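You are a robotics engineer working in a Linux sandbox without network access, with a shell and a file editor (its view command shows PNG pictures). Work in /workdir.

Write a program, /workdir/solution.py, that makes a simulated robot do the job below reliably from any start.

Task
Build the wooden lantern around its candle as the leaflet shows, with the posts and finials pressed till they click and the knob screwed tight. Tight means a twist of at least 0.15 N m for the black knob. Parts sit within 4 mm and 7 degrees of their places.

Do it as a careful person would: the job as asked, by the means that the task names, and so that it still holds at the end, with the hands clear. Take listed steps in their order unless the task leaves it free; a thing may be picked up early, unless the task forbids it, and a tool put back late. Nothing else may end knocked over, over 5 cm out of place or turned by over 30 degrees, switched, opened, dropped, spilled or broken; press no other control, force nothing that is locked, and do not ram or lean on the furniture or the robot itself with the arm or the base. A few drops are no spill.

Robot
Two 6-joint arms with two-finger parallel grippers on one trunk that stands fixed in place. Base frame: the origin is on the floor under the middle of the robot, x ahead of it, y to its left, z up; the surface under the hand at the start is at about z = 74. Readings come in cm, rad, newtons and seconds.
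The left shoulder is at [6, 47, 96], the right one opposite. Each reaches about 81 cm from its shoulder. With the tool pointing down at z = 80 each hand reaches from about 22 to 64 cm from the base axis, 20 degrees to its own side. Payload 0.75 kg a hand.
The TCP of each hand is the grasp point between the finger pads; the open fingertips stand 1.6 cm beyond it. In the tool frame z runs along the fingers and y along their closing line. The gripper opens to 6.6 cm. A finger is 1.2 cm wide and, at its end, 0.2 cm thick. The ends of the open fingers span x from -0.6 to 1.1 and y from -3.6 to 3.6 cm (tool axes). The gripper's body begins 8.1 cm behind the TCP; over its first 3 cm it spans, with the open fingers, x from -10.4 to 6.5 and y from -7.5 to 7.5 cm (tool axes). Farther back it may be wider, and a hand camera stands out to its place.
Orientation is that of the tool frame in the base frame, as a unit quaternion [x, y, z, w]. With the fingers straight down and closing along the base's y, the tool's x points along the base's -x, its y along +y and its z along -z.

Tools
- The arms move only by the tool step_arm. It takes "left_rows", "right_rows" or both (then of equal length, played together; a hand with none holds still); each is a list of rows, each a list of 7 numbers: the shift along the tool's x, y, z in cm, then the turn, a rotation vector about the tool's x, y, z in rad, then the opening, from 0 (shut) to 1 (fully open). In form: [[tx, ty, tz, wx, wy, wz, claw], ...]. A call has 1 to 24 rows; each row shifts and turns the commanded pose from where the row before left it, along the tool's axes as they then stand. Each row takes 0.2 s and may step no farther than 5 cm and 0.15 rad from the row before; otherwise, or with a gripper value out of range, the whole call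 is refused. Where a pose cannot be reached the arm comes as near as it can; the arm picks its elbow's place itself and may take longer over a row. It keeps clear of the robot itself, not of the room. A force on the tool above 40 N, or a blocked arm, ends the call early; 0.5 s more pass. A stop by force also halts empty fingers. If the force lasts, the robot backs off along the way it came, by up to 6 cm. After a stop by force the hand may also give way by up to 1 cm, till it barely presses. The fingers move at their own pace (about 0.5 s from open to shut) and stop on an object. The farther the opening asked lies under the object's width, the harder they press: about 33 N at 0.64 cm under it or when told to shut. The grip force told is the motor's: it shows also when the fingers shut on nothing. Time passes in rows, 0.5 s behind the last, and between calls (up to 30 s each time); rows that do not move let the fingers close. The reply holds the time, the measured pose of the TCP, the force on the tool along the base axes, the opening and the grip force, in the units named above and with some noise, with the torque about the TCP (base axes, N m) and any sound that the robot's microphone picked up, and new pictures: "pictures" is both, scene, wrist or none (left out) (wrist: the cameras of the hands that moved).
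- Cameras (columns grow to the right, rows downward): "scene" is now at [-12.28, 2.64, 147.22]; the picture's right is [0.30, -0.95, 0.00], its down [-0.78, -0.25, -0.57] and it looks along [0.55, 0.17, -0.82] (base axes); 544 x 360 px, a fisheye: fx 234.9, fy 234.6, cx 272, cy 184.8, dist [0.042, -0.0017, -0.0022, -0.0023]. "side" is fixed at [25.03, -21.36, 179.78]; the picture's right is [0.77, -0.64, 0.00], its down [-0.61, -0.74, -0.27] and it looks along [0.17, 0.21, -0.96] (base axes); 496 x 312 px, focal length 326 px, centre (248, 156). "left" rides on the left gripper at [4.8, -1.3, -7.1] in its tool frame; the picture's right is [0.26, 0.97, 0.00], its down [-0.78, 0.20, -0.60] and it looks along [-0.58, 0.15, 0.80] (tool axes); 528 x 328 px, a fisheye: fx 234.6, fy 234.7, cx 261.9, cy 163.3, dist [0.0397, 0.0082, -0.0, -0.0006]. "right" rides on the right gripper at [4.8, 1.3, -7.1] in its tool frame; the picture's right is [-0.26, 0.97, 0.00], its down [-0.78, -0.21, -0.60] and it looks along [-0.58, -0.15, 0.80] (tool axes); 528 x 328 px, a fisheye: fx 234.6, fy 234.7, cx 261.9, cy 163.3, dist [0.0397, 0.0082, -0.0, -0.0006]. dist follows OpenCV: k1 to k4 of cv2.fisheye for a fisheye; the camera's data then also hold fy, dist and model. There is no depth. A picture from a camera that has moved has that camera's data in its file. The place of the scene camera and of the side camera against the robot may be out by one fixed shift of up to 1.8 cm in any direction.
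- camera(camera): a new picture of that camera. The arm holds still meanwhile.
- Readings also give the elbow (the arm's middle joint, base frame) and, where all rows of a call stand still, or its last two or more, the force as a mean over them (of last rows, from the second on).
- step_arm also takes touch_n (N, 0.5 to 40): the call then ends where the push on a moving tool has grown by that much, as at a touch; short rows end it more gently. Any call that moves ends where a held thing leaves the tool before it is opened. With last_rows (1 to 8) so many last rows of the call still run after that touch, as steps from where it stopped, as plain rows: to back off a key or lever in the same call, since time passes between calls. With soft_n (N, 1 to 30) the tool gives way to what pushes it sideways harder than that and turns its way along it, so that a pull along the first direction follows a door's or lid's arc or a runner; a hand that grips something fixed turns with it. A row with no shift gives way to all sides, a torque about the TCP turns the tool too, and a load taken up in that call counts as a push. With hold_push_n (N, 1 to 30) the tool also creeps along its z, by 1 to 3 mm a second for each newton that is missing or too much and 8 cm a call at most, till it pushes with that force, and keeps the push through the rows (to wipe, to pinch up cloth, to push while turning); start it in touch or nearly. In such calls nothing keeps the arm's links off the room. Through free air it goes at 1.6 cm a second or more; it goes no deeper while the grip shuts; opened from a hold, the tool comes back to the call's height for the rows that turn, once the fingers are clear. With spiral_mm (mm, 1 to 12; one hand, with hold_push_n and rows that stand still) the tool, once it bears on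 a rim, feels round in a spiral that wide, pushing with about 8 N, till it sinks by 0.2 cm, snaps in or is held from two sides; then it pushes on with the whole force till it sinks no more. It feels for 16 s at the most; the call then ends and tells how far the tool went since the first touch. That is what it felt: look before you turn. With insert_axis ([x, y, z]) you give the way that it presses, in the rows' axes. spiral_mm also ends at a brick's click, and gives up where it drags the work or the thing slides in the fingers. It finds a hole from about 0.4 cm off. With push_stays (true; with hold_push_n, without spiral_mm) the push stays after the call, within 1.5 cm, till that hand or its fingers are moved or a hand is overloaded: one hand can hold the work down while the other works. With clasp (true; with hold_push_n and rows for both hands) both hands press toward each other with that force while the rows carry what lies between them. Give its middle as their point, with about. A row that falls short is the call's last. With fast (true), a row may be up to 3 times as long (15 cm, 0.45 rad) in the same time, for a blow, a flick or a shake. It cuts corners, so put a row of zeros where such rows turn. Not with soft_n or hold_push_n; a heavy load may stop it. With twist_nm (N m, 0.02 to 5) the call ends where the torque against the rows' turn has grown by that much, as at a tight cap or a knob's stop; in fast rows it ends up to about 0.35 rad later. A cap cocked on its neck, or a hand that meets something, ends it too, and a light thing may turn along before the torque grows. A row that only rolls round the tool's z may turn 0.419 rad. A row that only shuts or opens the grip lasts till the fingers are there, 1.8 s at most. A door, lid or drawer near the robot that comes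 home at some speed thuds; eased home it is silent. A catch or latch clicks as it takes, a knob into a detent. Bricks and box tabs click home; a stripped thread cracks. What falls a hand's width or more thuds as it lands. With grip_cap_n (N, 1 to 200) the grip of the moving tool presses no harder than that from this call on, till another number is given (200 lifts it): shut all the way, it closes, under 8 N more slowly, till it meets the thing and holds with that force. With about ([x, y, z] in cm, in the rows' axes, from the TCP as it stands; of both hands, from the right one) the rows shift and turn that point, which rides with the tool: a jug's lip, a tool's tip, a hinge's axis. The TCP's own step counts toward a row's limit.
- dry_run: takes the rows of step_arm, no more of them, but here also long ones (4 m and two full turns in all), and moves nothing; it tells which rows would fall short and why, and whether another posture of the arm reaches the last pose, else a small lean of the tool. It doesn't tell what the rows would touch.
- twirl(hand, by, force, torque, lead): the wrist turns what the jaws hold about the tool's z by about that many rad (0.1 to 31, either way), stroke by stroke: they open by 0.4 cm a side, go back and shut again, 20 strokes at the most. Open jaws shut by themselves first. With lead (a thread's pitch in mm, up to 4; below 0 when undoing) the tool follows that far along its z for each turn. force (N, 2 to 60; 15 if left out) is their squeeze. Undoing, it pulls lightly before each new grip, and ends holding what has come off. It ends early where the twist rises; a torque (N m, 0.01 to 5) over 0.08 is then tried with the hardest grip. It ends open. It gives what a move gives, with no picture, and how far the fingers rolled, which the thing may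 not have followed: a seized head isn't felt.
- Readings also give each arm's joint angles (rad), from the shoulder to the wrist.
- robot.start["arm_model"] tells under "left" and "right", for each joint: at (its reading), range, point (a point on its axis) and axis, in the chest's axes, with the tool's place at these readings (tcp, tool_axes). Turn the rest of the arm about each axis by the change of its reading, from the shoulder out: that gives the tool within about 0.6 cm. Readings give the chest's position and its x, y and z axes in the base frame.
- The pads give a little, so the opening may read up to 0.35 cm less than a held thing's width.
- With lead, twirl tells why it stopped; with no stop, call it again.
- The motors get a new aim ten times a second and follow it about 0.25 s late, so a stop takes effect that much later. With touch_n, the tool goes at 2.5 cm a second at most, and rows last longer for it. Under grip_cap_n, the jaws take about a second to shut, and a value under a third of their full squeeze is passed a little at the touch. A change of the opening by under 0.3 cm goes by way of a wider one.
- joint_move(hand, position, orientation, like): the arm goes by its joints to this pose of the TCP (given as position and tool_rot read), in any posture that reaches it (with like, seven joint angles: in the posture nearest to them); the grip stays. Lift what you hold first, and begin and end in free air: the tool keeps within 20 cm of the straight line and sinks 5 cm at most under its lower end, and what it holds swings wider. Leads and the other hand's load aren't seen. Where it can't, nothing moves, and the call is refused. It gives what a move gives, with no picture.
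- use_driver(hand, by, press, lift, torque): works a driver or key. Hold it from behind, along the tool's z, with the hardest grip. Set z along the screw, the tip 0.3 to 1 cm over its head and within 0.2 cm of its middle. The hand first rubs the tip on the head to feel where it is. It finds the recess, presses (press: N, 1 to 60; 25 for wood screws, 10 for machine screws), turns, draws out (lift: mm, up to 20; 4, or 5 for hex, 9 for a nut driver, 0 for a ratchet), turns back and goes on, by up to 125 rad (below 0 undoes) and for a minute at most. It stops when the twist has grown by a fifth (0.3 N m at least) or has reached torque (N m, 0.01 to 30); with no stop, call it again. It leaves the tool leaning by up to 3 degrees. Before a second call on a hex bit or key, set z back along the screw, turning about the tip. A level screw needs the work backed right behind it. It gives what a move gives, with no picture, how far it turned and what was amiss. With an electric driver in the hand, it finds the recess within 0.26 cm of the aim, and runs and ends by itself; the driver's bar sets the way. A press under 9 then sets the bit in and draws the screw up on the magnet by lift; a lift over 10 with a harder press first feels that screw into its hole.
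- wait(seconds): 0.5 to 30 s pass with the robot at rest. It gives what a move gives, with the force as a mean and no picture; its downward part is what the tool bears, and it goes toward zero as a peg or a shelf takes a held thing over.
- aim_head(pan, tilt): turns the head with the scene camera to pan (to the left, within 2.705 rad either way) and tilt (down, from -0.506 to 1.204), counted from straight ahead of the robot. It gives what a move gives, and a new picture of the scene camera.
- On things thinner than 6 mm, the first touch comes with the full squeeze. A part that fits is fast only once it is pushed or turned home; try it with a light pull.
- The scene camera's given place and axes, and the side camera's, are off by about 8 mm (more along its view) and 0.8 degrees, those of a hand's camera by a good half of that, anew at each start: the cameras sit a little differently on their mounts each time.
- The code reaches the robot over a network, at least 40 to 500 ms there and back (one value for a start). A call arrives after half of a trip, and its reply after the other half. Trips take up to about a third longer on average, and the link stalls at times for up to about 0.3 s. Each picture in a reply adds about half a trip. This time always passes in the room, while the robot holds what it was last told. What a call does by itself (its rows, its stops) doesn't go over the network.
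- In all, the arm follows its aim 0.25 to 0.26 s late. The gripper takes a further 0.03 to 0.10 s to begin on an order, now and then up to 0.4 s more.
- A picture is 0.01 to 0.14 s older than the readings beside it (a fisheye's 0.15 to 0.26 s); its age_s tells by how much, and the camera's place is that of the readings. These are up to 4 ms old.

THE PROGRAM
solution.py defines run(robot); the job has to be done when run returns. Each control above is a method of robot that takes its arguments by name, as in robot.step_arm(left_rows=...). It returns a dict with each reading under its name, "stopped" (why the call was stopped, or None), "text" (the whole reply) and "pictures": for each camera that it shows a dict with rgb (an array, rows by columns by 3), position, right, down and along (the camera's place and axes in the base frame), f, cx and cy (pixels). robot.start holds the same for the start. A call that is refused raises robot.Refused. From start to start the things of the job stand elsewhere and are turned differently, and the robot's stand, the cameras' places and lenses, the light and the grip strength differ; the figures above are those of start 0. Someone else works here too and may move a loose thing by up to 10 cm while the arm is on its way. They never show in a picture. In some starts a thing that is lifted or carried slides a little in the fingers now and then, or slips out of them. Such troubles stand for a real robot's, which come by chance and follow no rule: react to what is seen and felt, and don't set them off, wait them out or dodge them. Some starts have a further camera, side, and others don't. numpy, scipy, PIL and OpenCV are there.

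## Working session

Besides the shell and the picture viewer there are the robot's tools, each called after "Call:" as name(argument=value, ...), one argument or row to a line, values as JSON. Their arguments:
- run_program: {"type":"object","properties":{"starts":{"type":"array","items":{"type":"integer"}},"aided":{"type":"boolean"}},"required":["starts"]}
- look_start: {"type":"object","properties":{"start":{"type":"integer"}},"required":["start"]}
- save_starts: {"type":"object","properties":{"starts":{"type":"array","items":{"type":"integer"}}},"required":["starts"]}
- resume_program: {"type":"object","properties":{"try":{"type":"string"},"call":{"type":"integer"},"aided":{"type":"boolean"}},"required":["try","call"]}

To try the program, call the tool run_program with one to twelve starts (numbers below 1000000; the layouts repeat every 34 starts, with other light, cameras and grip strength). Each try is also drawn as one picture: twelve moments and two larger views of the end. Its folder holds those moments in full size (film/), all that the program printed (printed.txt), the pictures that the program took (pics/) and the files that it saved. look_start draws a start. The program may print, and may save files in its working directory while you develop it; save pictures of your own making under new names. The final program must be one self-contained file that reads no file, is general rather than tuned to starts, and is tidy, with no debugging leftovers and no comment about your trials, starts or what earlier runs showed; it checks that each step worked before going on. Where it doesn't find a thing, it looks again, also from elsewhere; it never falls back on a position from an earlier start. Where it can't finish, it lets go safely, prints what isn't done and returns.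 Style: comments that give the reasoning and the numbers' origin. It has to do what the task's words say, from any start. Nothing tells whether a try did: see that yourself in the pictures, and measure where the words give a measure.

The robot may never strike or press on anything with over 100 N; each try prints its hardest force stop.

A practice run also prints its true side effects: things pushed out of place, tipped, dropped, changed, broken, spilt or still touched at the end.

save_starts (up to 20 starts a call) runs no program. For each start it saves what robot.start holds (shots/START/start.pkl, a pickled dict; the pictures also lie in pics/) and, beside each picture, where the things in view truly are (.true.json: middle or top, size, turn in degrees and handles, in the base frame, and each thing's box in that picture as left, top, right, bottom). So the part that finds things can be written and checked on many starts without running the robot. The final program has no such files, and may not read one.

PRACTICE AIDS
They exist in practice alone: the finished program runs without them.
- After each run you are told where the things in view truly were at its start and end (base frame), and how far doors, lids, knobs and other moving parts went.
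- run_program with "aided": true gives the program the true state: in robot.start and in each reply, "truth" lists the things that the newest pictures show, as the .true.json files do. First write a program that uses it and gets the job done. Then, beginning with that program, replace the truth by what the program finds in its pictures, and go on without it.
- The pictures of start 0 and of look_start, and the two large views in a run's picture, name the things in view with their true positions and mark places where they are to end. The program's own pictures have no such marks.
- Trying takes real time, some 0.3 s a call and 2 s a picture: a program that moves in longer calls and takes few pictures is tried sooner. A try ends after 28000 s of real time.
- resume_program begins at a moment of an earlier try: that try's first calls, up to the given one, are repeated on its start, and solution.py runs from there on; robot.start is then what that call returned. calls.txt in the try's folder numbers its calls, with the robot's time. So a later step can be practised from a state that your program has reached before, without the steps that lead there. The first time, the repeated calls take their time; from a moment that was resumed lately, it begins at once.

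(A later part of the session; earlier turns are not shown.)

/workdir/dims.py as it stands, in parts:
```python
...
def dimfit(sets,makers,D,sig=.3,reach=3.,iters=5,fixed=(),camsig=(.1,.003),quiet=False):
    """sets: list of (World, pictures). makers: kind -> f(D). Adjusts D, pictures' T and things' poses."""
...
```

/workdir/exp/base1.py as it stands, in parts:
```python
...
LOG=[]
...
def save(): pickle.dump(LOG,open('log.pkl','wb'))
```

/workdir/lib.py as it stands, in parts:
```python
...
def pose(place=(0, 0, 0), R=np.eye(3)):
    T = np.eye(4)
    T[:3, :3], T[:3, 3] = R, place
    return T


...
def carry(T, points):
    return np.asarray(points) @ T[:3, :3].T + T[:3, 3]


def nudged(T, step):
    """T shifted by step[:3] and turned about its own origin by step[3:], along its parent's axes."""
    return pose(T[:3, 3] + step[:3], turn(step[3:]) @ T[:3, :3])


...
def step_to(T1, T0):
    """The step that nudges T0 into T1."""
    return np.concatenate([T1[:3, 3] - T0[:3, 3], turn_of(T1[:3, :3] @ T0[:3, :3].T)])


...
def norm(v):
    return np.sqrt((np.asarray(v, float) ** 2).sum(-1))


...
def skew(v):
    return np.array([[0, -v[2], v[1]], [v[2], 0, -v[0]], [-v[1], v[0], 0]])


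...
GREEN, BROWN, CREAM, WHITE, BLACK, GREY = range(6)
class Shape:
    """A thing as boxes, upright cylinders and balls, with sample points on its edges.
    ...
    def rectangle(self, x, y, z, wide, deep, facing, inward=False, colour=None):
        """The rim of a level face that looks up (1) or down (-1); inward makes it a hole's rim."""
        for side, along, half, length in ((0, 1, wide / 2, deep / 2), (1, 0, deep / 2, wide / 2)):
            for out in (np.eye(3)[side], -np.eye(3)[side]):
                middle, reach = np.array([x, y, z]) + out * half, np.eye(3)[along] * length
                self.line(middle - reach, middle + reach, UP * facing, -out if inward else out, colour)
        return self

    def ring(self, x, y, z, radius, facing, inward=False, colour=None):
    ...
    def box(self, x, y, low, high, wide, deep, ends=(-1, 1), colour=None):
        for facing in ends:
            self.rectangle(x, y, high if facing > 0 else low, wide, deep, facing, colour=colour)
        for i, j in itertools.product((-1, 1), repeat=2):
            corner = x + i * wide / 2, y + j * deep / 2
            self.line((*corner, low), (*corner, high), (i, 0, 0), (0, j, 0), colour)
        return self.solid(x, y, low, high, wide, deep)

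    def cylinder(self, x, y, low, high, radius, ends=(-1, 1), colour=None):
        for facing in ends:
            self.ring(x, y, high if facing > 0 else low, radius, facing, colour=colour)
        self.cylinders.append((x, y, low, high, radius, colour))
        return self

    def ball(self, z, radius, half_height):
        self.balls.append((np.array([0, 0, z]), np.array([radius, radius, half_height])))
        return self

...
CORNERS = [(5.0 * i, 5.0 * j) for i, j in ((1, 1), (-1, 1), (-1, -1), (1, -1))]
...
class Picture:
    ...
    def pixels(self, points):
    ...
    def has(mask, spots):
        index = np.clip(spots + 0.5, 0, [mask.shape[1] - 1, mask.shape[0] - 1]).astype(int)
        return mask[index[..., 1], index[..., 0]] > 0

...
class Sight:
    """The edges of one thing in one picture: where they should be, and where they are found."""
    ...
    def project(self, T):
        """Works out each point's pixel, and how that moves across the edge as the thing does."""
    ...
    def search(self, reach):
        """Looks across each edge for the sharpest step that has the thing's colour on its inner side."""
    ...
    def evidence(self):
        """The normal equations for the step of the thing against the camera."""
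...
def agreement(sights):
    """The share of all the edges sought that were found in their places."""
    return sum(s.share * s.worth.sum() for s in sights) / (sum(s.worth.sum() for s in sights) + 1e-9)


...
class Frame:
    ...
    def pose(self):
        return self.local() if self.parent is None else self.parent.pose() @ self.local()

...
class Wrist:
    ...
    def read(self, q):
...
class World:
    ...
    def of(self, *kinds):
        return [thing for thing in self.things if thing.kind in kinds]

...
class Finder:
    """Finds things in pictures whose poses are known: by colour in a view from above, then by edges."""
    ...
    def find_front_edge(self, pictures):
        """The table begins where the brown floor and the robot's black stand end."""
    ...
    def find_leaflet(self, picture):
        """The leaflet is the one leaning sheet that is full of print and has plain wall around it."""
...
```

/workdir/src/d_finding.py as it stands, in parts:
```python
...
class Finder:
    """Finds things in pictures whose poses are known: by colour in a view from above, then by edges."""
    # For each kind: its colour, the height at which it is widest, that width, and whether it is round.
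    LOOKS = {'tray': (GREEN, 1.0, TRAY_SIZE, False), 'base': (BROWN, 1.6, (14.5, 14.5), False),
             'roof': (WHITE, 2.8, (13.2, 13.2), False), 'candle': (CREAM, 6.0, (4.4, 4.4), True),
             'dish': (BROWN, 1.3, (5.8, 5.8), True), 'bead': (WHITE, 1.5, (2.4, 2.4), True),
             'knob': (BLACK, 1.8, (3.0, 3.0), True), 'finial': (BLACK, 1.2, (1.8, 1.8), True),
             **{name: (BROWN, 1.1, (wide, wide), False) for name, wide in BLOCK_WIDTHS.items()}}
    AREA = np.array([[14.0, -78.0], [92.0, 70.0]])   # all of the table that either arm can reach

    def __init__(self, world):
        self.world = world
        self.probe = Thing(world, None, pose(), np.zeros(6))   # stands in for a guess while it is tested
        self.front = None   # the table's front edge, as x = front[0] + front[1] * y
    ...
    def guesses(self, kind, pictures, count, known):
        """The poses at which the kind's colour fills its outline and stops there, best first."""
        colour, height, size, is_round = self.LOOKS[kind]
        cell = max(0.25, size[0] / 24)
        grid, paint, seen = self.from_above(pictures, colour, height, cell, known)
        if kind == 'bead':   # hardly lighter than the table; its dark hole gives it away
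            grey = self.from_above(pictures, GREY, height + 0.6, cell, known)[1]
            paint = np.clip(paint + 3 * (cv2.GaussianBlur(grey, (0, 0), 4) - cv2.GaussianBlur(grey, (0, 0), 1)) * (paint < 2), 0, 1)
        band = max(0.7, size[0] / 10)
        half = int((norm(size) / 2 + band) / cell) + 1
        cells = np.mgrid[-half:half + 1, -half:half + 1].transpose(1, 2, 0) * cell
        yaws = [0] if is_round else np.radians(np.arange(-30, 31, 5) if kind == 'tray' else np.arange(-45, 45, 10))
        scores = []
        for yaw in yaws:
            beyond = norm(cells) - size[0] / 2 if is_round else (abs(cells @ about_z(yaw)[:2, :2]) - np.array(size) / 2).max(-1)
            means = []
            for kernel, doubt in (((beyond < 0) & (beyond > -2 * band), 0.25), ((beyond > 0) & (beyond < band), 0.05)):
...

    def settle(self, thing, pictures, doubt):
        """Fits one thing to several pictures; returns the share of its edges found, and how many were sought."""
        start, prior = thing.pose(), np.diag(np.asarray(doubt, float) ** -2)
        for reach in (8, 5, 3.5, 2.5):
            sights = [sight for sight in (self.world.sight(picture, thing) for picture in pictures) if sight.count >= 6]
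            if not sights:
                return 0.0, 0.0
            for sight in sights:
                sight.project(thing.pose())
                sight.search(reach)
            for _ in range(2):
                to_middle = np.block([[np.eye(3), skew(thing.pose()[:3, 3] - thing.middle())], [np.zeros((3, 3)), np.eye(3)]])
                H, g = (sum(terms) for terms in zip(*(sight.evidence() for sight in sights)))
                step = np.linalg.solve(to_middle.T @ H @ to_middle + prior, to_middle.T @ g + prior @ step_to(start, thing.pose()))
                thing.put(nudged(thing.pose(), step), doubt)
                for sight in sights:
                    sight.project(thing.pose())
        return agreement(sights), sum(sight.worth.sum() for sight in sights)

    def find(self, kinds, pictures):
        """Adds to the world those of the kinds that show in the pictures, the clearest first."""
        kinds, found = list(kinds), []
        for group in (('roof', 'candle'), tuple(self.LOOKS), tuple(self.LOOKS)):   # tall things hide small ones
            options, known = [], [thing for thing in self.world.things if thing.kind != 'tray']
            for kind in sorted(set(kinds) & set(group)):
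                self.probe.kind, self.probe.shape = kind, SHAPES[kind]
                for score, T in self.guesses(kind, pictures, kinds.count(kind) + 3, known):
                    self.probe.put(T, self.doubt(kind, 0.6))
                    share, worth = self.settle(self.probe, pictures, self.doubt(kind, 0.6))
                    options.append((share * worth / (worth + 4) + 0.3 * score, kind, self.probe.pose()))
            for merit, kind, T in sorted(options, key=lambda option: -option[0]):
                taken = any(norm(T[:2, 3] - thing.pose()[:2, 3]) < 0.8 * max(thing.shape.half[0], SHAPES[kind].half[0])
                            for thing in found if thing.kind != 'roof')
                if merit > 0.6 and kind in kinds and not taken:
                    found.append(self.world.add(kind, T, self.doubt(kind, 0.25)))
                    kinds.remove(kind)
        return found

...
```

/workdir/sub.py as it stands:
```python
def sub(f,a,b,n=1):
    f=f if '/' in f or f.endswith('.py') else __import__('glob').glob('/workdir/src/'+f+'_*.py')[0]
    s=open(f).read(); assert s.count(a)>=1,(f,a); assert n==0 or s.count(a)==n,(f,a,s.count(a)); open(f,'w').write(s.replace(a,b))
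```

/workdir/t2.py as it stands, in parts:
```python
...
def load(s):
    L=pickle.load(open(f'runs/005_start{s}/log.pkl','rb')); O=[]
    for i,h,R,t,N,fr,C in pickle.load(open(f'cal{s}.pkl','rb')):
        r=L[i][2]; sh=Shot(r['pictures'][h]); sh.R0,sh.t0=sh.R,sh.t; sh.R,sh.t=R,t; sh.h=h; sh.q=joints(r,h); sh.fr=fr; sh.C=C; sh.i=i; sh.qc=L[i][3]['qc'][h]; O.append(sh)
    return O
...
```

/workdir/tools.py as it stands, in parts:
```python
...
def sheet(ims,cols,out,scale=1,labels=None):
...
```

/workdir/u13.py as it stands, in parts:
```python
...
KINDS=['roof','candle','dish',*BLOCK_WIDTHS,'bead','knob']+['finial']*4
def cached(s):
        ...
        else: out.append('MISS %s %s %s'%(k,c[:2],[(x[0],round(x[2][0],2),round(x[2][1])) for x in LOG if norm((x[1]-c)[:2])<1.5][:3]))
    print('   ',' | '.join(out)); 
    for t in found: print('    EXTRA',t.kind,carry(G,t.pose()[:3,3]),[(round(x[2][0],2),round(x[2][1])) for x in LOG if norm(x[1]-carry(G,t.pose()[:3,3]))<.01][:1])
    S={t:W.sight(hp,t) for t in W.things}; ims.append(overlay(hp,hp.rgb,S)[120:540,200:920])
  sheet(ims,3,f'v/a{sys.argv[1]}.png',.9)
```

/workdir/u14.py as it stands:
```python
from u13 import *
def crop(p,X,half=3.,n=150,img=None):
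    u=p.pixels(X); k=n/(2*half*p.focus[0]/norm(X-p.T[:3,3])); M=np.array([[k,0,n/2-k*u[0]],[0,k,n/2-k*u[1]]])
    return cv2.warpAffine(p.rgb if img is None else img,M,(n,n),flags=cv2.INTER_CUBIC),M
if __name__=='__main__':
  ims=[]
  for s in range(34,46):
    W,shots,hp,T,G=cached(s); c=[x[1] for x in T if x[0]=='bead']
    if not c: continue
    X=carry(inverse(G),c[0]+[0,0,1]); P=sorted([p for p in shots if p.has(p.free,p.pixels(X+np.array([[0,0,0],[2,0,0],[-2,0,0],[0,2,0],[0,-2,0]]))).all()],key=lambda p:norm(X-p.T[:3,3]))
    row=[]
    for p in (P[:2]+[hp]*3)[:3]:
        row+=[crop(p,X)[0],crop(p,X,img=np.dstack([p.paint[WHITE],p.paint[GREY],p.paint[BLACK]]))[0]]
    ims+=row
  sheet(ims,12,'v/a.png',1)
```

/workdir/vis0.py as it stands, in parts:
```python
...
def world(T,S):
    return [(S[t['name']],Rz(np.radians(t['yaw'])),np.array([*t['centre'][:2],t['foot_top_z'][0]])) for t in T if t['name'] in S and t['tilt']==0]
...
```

View /workdir/v/a.png

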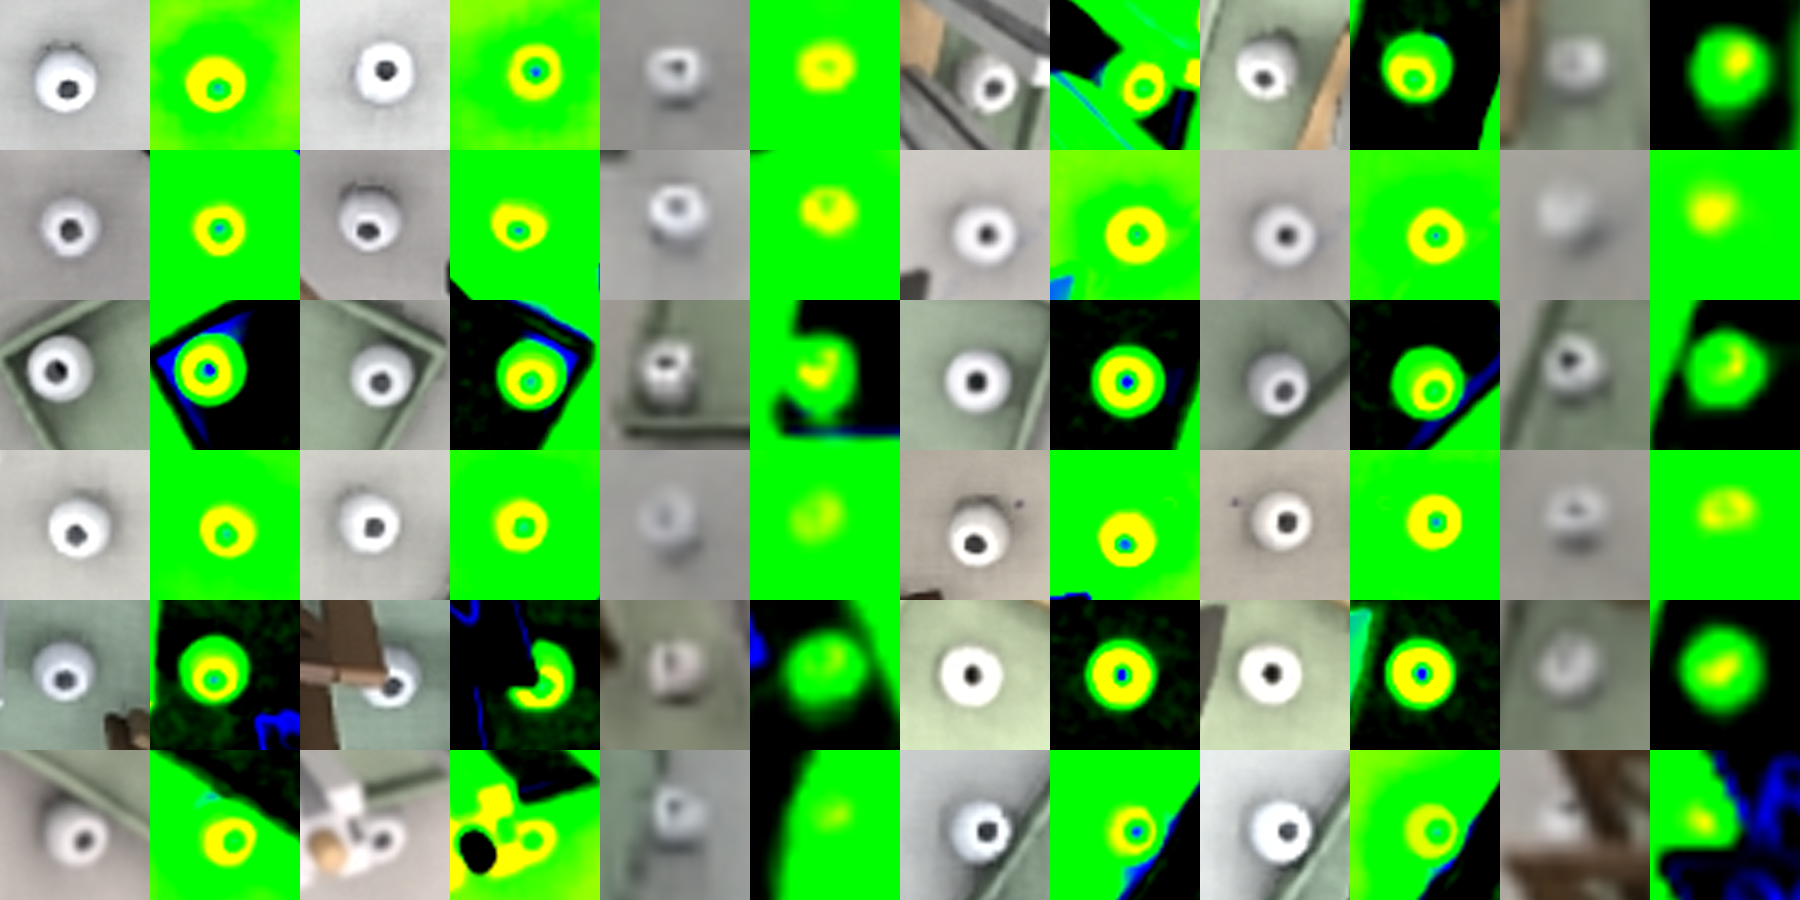

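```bash
cd /workdir; export OMP_NUM_THREADS=1 OPENBLAS_NUM_THREADS=1; python - <<'E'
from sub import sub
s=open('src/d_finding.py').read()
a=s.index("        if kind == 'bead':"); b=s.index("        band = max(")
s=s[:a]+s[b:]
a=s.index("    def settle("); b=s.index("    def find(self")
s=s[:a]+'''    def settle(self, thing, pictures, doubt):
        """Fits one thing to its four best pictures; returns the share of its edges found, and how many were sought."""
        start, prior, middle = thing.pose(), np.diag(np.asarray(doubt, float) ** -2), thing.middle()
        others = [(other.shape, other.pose()) for other in self.world.things if other is not thing]
        sights = []
        for picture in sorted(pictures, key=lambda picture: norm(picture.T[:3, 3] - middle)):
            if len(sights) < 4 and picture.has(picture.free, picture.pixels(middle)):
                sights += [sight for sight in [Sight(picture, thing, start, others)] if sight.count >= 10]
        for reach in (8, 5, 3.5, 2.5) if sights else ():
            for sight in sights:
                sight.project(thing.pose())
                sight.search(reach)
            to_middle = np.block([[np.eye(3), skew(thing.pose()[:3, 3] - thing.middle())], [np.zeros((3, 3)), np.eye(3)]])
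            H, g = (sum(terms) for terms in zip(*(sight.evidence() for sight in sights)))
            step = np.linalg.solve(to_middle.T @ H @ to_middle + prior, to_middle.T @ g + prior @ step_to(start, thing.pose()))
            thing.put(nudged(thing.pose(), step), doubt)
        return agreement(sights), sum(sight.worth.sum() for sight in sights)

'''+s[b:]
open('src/d_finding.py','w').write(s)
sub('d',"'bead': (WHITE, 1.5, (2.4, 2.4), True)","'bead': (WHITE, 1.9, (2.1, 2.1), True)")
sub('d',"for group in (('roof', 'candle'), tuple(self.LOOKS), tuple(self.LOOKS)):","for group in (('roof', 'candle'), tuple(self.LOOKS)):")
sub('u13.py',"    for t in found: print(","    for t in found:\n        if t.kind in('knob','finial'): out.append('%s %.2f'%(t.kind[:3],[x[2][0] for x in LOG if norm(x[1]-carry(G,t.pose()[:3,3]))<.01][0])); continue\n        print(")
sub('u13.py',"    print('   ',' | '.join(out)); \n","")
sub('u13.py',"    S={t:W.sight(hp,t)","    print('   ',' | '.join(out)); np.set_printoptions(legacy='1.25')\n    S={t:W.sight(hp,t)")
E
(python u13.py 34 35 36 37 38 39 > v/o1 & python u13.py 40 41 42 43 44 45 >v/o2; wait; cat v/o1 v/o2) 2>&1 | grep -v '^.. \[' | cut -c1-330; python - <<'E'
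from PIL import Image
a=Image.open('/workdir/v/a34.png');b=Image.open('/workdir/v/a40.png');c=Image.new('RGB',(a.width,a.height*2));c.paste(a,(0,0));c.paste(b,(0,a.height));c.save('/workdir/v/a.png')
E
```

```text
34 leaflet [26.47  4.24] front [21.75  0.  ] -24.0 t 1.1 0.1 9.8
    dis 0.14 | can 0.17 | roo 0.20 | lar 0.12 | med 0.12 | sma 0.05 | bea 0.44 | fin 0.85 | fin 0.85 | fin 0.83 | kno 0.77 | fin 0.67
35 leaflet [26.37  5.47] front [32.25  0.  ] -23.8 t 0.9 0.1 10.3
    dis 0.47 | can 0.28 | roo 0.63 | lar 0.51 | med 0.32 | sma 0.31 | bea 0.45 | kno 0.95 | fin 0.88 | fin 0.70 | fin 0.63 | fin 0.51
36 leaflet [26.4   8.66] front [27.49  0.01] -23.6 t 0.8 0.1 10.5
    dis 0.08 | MISS candle [ 39.4 -29.5] [('candle', 0.38, 180), ('candle', 0.38, 180)] | roo 0.09 | lar 0.08 | med 0.07 | sma 0.22 | bea 0.40 | kno 0.96 | fin 0.86 | fin 0.85 | fin 0.75 | fin 0.64
37 leaflet [27.43 -3.14] front [25.95  0.01] -21.8 t 1.0 0.2 10.1
    EXTRA medium block [ 40.51 -48.31  74.  ] [(0.83, 48)]
    dis 0.18 | can 0.14 | roo 0.15 | MISS medium block [ 37.2 -39.2] [] | sma 0.34 | bea 0.56 | kno 0.84 | fin 0.05 | MISS large block [ 40.  -47.5] [('dish', 0.29, 71), ('large block', 0.8, 49), ('medium block', 0.83, 48)] | fin 0.71 | fin 0.65 | fin 0.53
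38 leaflet [25.89  7.61] front [31.25  0.  ] -21.8 t 0.9 0.1 10.5
    dis 0.13 | MISS candle [ 57.3 -56.2] [('candle', 0.26, 143), ('candle', 0.46, 130), ('candle', 0.26, 143)] | roo 0.28 | lar 0.20 | med 0.33 | sma 0.11 | bea 0.47 | fin 0.75 | fin 0.75 | kno 0.74 | fin 0.65 | fin 0.49
39 leaflet [28.39 -4.68] front [22.99  0.01] -20.2 t 0.8 0.1 9.7
    dis 0.16 | can 0.12 | roo 0.20 | lar 0.32 | med 0.10 | sma 0.21 | bea 0.22 | fin 0.92 | fin 0.92 | kno 0.90 | fin 0.85 | fin 0.77
40 leaflet [27.51 -4.2 ] front [27.75  0.  ] -22.6 t 1.1 0.1 10.1
    dis 0.14 | can 0.05 | roo 0.20 | lar 0.09 | med 0.09 | sma 0.12 | bea 0.22 | fin 0.85 | fin 0.78 | kno 0.75 | fin 0.71 | fin 0.62
41 leaflet [23.14  4.6 ] front [27.75  0.  ] -24.2 t 0.8 0.2 10.3
    dis 0.19 | can 0.18 | roo 0.18 | lar 0.17 | med 0.23 | sma 0.13 | bea 0.39 | fin 0.84 | fin 0.82 | fin 0.76 | kno 0.70 | fin 0.62
42 leaflet [28.01  1.72] front [22.48  0.01] -20.7 t 0.8 0.1 10.0
    dis 0.36 | can 0.22 | roo 0.32 | lar 0.36 | med 0.36 | sma 0.45 | bea 0.48 | fin 0.89 | fin 0.84 | kno 0.76 | fin 0.65 | fin 0.59
43 leaflet [24.02  6.96] front [32.25  0.  ] -23.9 t 0.9 0.2 9.9
    dis 0.47 | can 0.04 | roo 0.64 | lar 0.18 | med 0.13 | sma 0.19 | bea 0.19 | kno 0.92 | fin 0.92 | fin 0.84 | fin 0.78 | fin 0.75
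44 leaflet [ 21.72 -13.67] front [27.25  0.  ] -22.7 t 0.9 0.1 9.8
    dis 0.18 | can 0.22 | roo 0.25 | lar 0.23 | med 0.22 | sma 0.22 | bea 0.41 | fin 0.91 | fin 0.93 | fin 0.88 | fin 0.78 | kno 0.66
45 leaflet [28.91  3.47] front [22.08  0.01] -22.4 t 0.9 0.1 10.4
    dis 0.22 | can 0.17 | roo 0.41 | lar 0.06 | med 0.09 | sma 0.11 | bea 0.35 | fin 0.86 | kno 0.89 | fin 0.85 | fin 0.83 | fin 0.62
```

View /workdir/v/a.png

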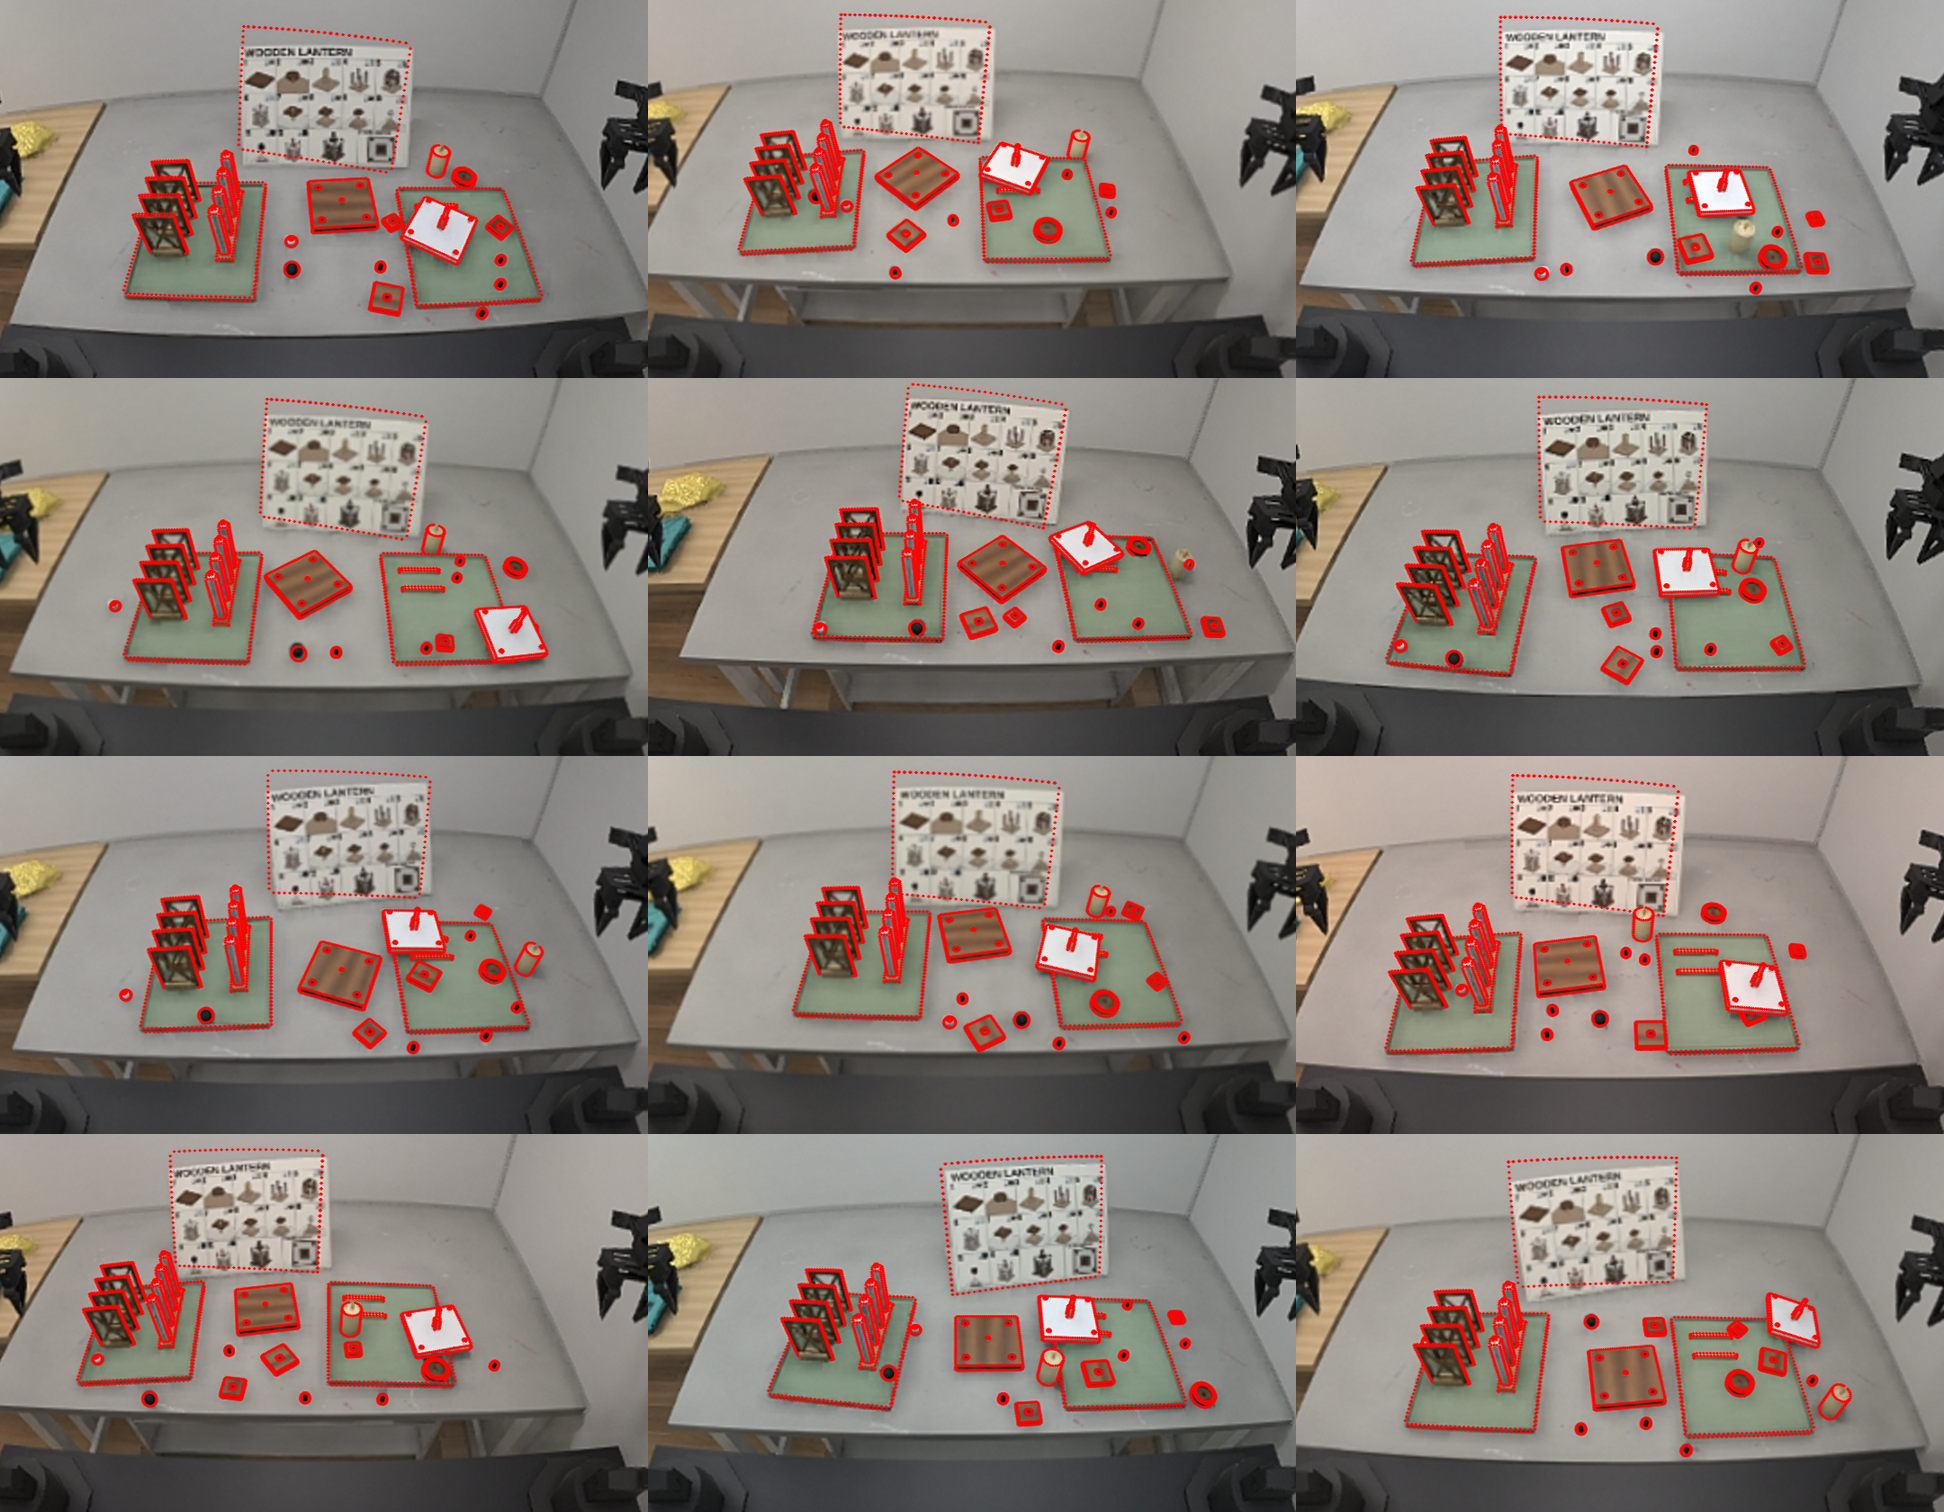

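```bash
cd /workdir; export OMP_NUM_THREADS=1 OPENBLAS_NUM_THREADS=1; python - <<'E'
from sub import sub
sub('b',"box(0, 0, 0, 32.5, 0.3, 41.0)","box(0, 0, 0, 29.7, 0.3, 42.0)")
sub('d',"for y in (-wide - 1, wide + 1) for z","for y in (-wide - 0.5, wide + 0.5) for z")
E
cat > u15.py <<'E'
from u14 import *
from dims import dimfit
sets=[]
for s in (34,36,39,40,41,44,45,42):
    W,shots,hp,T,G=cached(s); F=Finder(W); F.find_leaflet(hp); F.find_front_edge(shots+[hp]); F.find(KINDS,shots+[hp]); W.things.remove(W.of('leaflet')[0])
    for t in W.things:
        if t.kind!='roof': t.z=round(t.pose()[2,3]*2)/2
    sets.append((W,shots))
pickle.dump(sets,open('v/sets.pkl','wb'))
E
python u15.py; cat > u16.py <<'E'
from u14 import *
from dims import dimfit
sets=pickle.load(open('v/sets.pkl','rb'))
def roof(D):
    r=Shape(GREY,.5).box(0,0,0,D['rh'],D['rw'],D['rw']).box(0,0,D['rh'],D['pegtop'],D['pegw'],D['pegw'],(1,),CREAM).cylinder(0,0,D['pegtop'],D['screwtop'],D['screwr'],(1,))
    for x,y in CORNERS: r.cylinder(x*D['pitch']/10,y*D['pitch']/10,D['rh'],D['rh']+D['pinh'],D['pinr'],(1,),CREAM)
    return r
M=dict(roof=roof,dish=lambda D:Shape(BROWN,.4).cylinder(0,0,0,D['dh'],D['dr']).ring(0,0,D['dh'],D['dri'],1,inward=True),
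 candle=lambda D:Shape(CREAM,.5).cylinder(0,0,0,D['ch'],D['cr']),
 bead=lambda D:Shape(GREY,.2).ball(D['bz'],D['br'],D['bhh']).ring(0,0,D['btop'],D['bhole'],1,inward=True),
 knob=lambda D:Shape(BLACK,.3).ball(D['kz'],D['kr'],D['khh']),
 finial=lambda D:Shape(BLACK,.2).cylinder(0,0,0,D['fz'],D['fr'],(-1,)).ball(D['fz'],D['fr'],D['fhh']),
 panel=lambda D:Shape(BROWN,.7).box(0,0,0,D['ph'],D['pw'],D['pt']),
 post=lambda D:Shape(GREY,.6).box(0,0,1.1,D['qh'],D['qw'],D['qw']).cylinder(0,0,D['qh'],D['qtop'],D['qr'],(1,),CREAM))
for n,k in(('large block','L'),('medium block','M'),('small block','S')): M[n]=lambda D,k=k:Shape(BROWN,.35).box(0,0,0,D['blh'],D[k],D[k]).rectangle(0,0,D['blh'],D['hole'],D['hole'],1,inward=True)
D=dict(rh=1.45,rw=13.2,pegtop=4.8,pegw=1.15,screwtop=7.8,screwr=.36,pitch=10.5,pinh=.7,pinr=.3,dh=1.5,dr=2.9,dri=2.3,ch=7.,cr=2.2,bz=.9,br=1.2,bhh=1.05,btop=1.8,bhole=.45,kz=1.6,kr=1.5,khh=1.5,fz=.95,fr=.88,fhh=.88,ph=12.8,pw=8.6,pt=.5,qh=14.1,qw=2.,qtop=15.,qr=.33,L=5.8,M=4.5,S=3.2,blh=1.2,hole=1.3)
dimfit(sets,M,D,reach=5.,iters=3); dimfit(sets,M,D,reach=3.,iters=3)
ims=[]
for kind,half in(('bead',2),('knob',2.4),('finial',1.8),('dish',4),('candle',6),('roof',9)):
    C=[]
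    for W,shots in sets:
        for t in W.of(kind)[:1]:
            for p in shots:
                X=t.middle(); w=p.T[:3,3]-X
                if p.has(p.free,p.pixels(X+half*.7*np.r_[np.eye(3),-np.eye(3)])).all(): C.append((norm(w)*(.3+w[2]/norm(w)),p,t,W))
    for _,p,t,W in sorted(C,key=lambda c:c[0])[:7]:
        im,A=crop(p,t.middle(),half,260); s=W.sight(p,t)
        if s.count:
            s.project(t.pose())
            for u in s.spots@A[:,:2].T+A[:,2]: cv2.circle(im,(int(u[0]),int(u[1])),1,(255,0,0),-1)
        ims.append(im)
sheet(ims,7,'v/a.png',1)
E
time python u16.py
```

```text
rh=1.41(0.01) rw=13.31(0.00) pegtop=4.81(0.03) pegw=1.14(0.01) screwtop=7.66(0.02) screwr=0.37(0.01) pitch=10.45(0.01) pinh=0.39(0.02) pinr=0.30(0.01) dh=1.52(0.01) dr=2.89(0.00) dri=2.27(0.00) ch=7.04(0.01) cr=2.18(0.00) bz=1.05(0.02) br=1.13(0.01) bhh=1.17(0.04) btop=1.80(0.30) bhole=0.45(0.30) kz=1.58(0.01) kr=1.48(0.01) khh=1.77(0.02) fz=0.93(0.03) fr=0.81(0.00) fhh=0.88(0.05) ph=12.83(0.01) pw=8.63(0.01) pt=0.44(0.00) qh=14.14(0.01) qw=2.01(0.00) qtop=15.03(0.01) qr=0.32(0.00) L=5.77(0.01) M=4.46(0.01) S=3.16(0.01) blh=1.21(0.01) hole=1.33(0.01)
{'tray': (0.4, 0.79), 'base': (0.24, 0.88), 'rack': (0.32, 0.83), 'roof': (0.31, 0.76), 'candle': (0.29, 0.86), 'medium block': (0.33, 0.83), 'dish': (0.39, 0.78), 'small block': (0.39, 0.82), 'finial': (0.34, 0.9), 'knob': (0.35, 0.91), 'bead': (0.68, 0.72), 'post': (0.66, 0.66), 'panel': (0.61, 0.68), 'large block': (0.31, 0.87), 'sticks': (0.23, 0.89)}
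rh=1.41(0.01) rw=13.32(0.00) pegtop=4.77(0.03) pegw=1.14(0.01) screwtop=7.62(0.02) screwr=0.38(0.01) pitch=10.44(0.01) pinh=0.24(0.02) pinr=0.31(0.01) dh=1.52(0.01) dr=2.89(0.00) dri=2.27(0.00) ch=7.02(0.01) cr=2.18(0.00) bz=1.16(0.02) br=1.10(0.01) bhh=1.29(0.03) btop=1.80(0.30) bhole=0.45(0.30) kz=1.55(0.01) kr=1.48(0.01) khh=1.81(0.02) fz=0.93(0.03) fr=0.81(0.00) fhh=0.85(0.05) ph=12.83(0.01) pw=8.61(0.01) pt=0.45(0.00) qh=14.17(0.01) qw=2.00(0.00) qtop=15.07(0.01) qr=0.31(0.00) L=5.77(0.01) M=4.45(0.01) S=3.16(0.01) blh=1.19(0.01) hole=1.33(0.01)
{'tray': (0.38, 0.84), 'base': (0.19, 0.94), 'rack': (0.25, 0.92), 'sticks': (0.17, 0.9), 'post': (0.46, 0.75), 'panel': (0.41, 0.75), 'roof': (0.24, 0.81), 'candle': (0.26, 0.91), 'medium block': (0.27, 0.89), 'dish': (0.3, 0.84), 'small block': (0.3, 0.9), 'finial': (0.28, 0.94), 'knob': (0.28, 0.95), 'bead': (0.47, 0.8), 'large block': (0.24, 0.92)}
real	3m59.040s
user	3m54.702s
sys	0m0.976s
```

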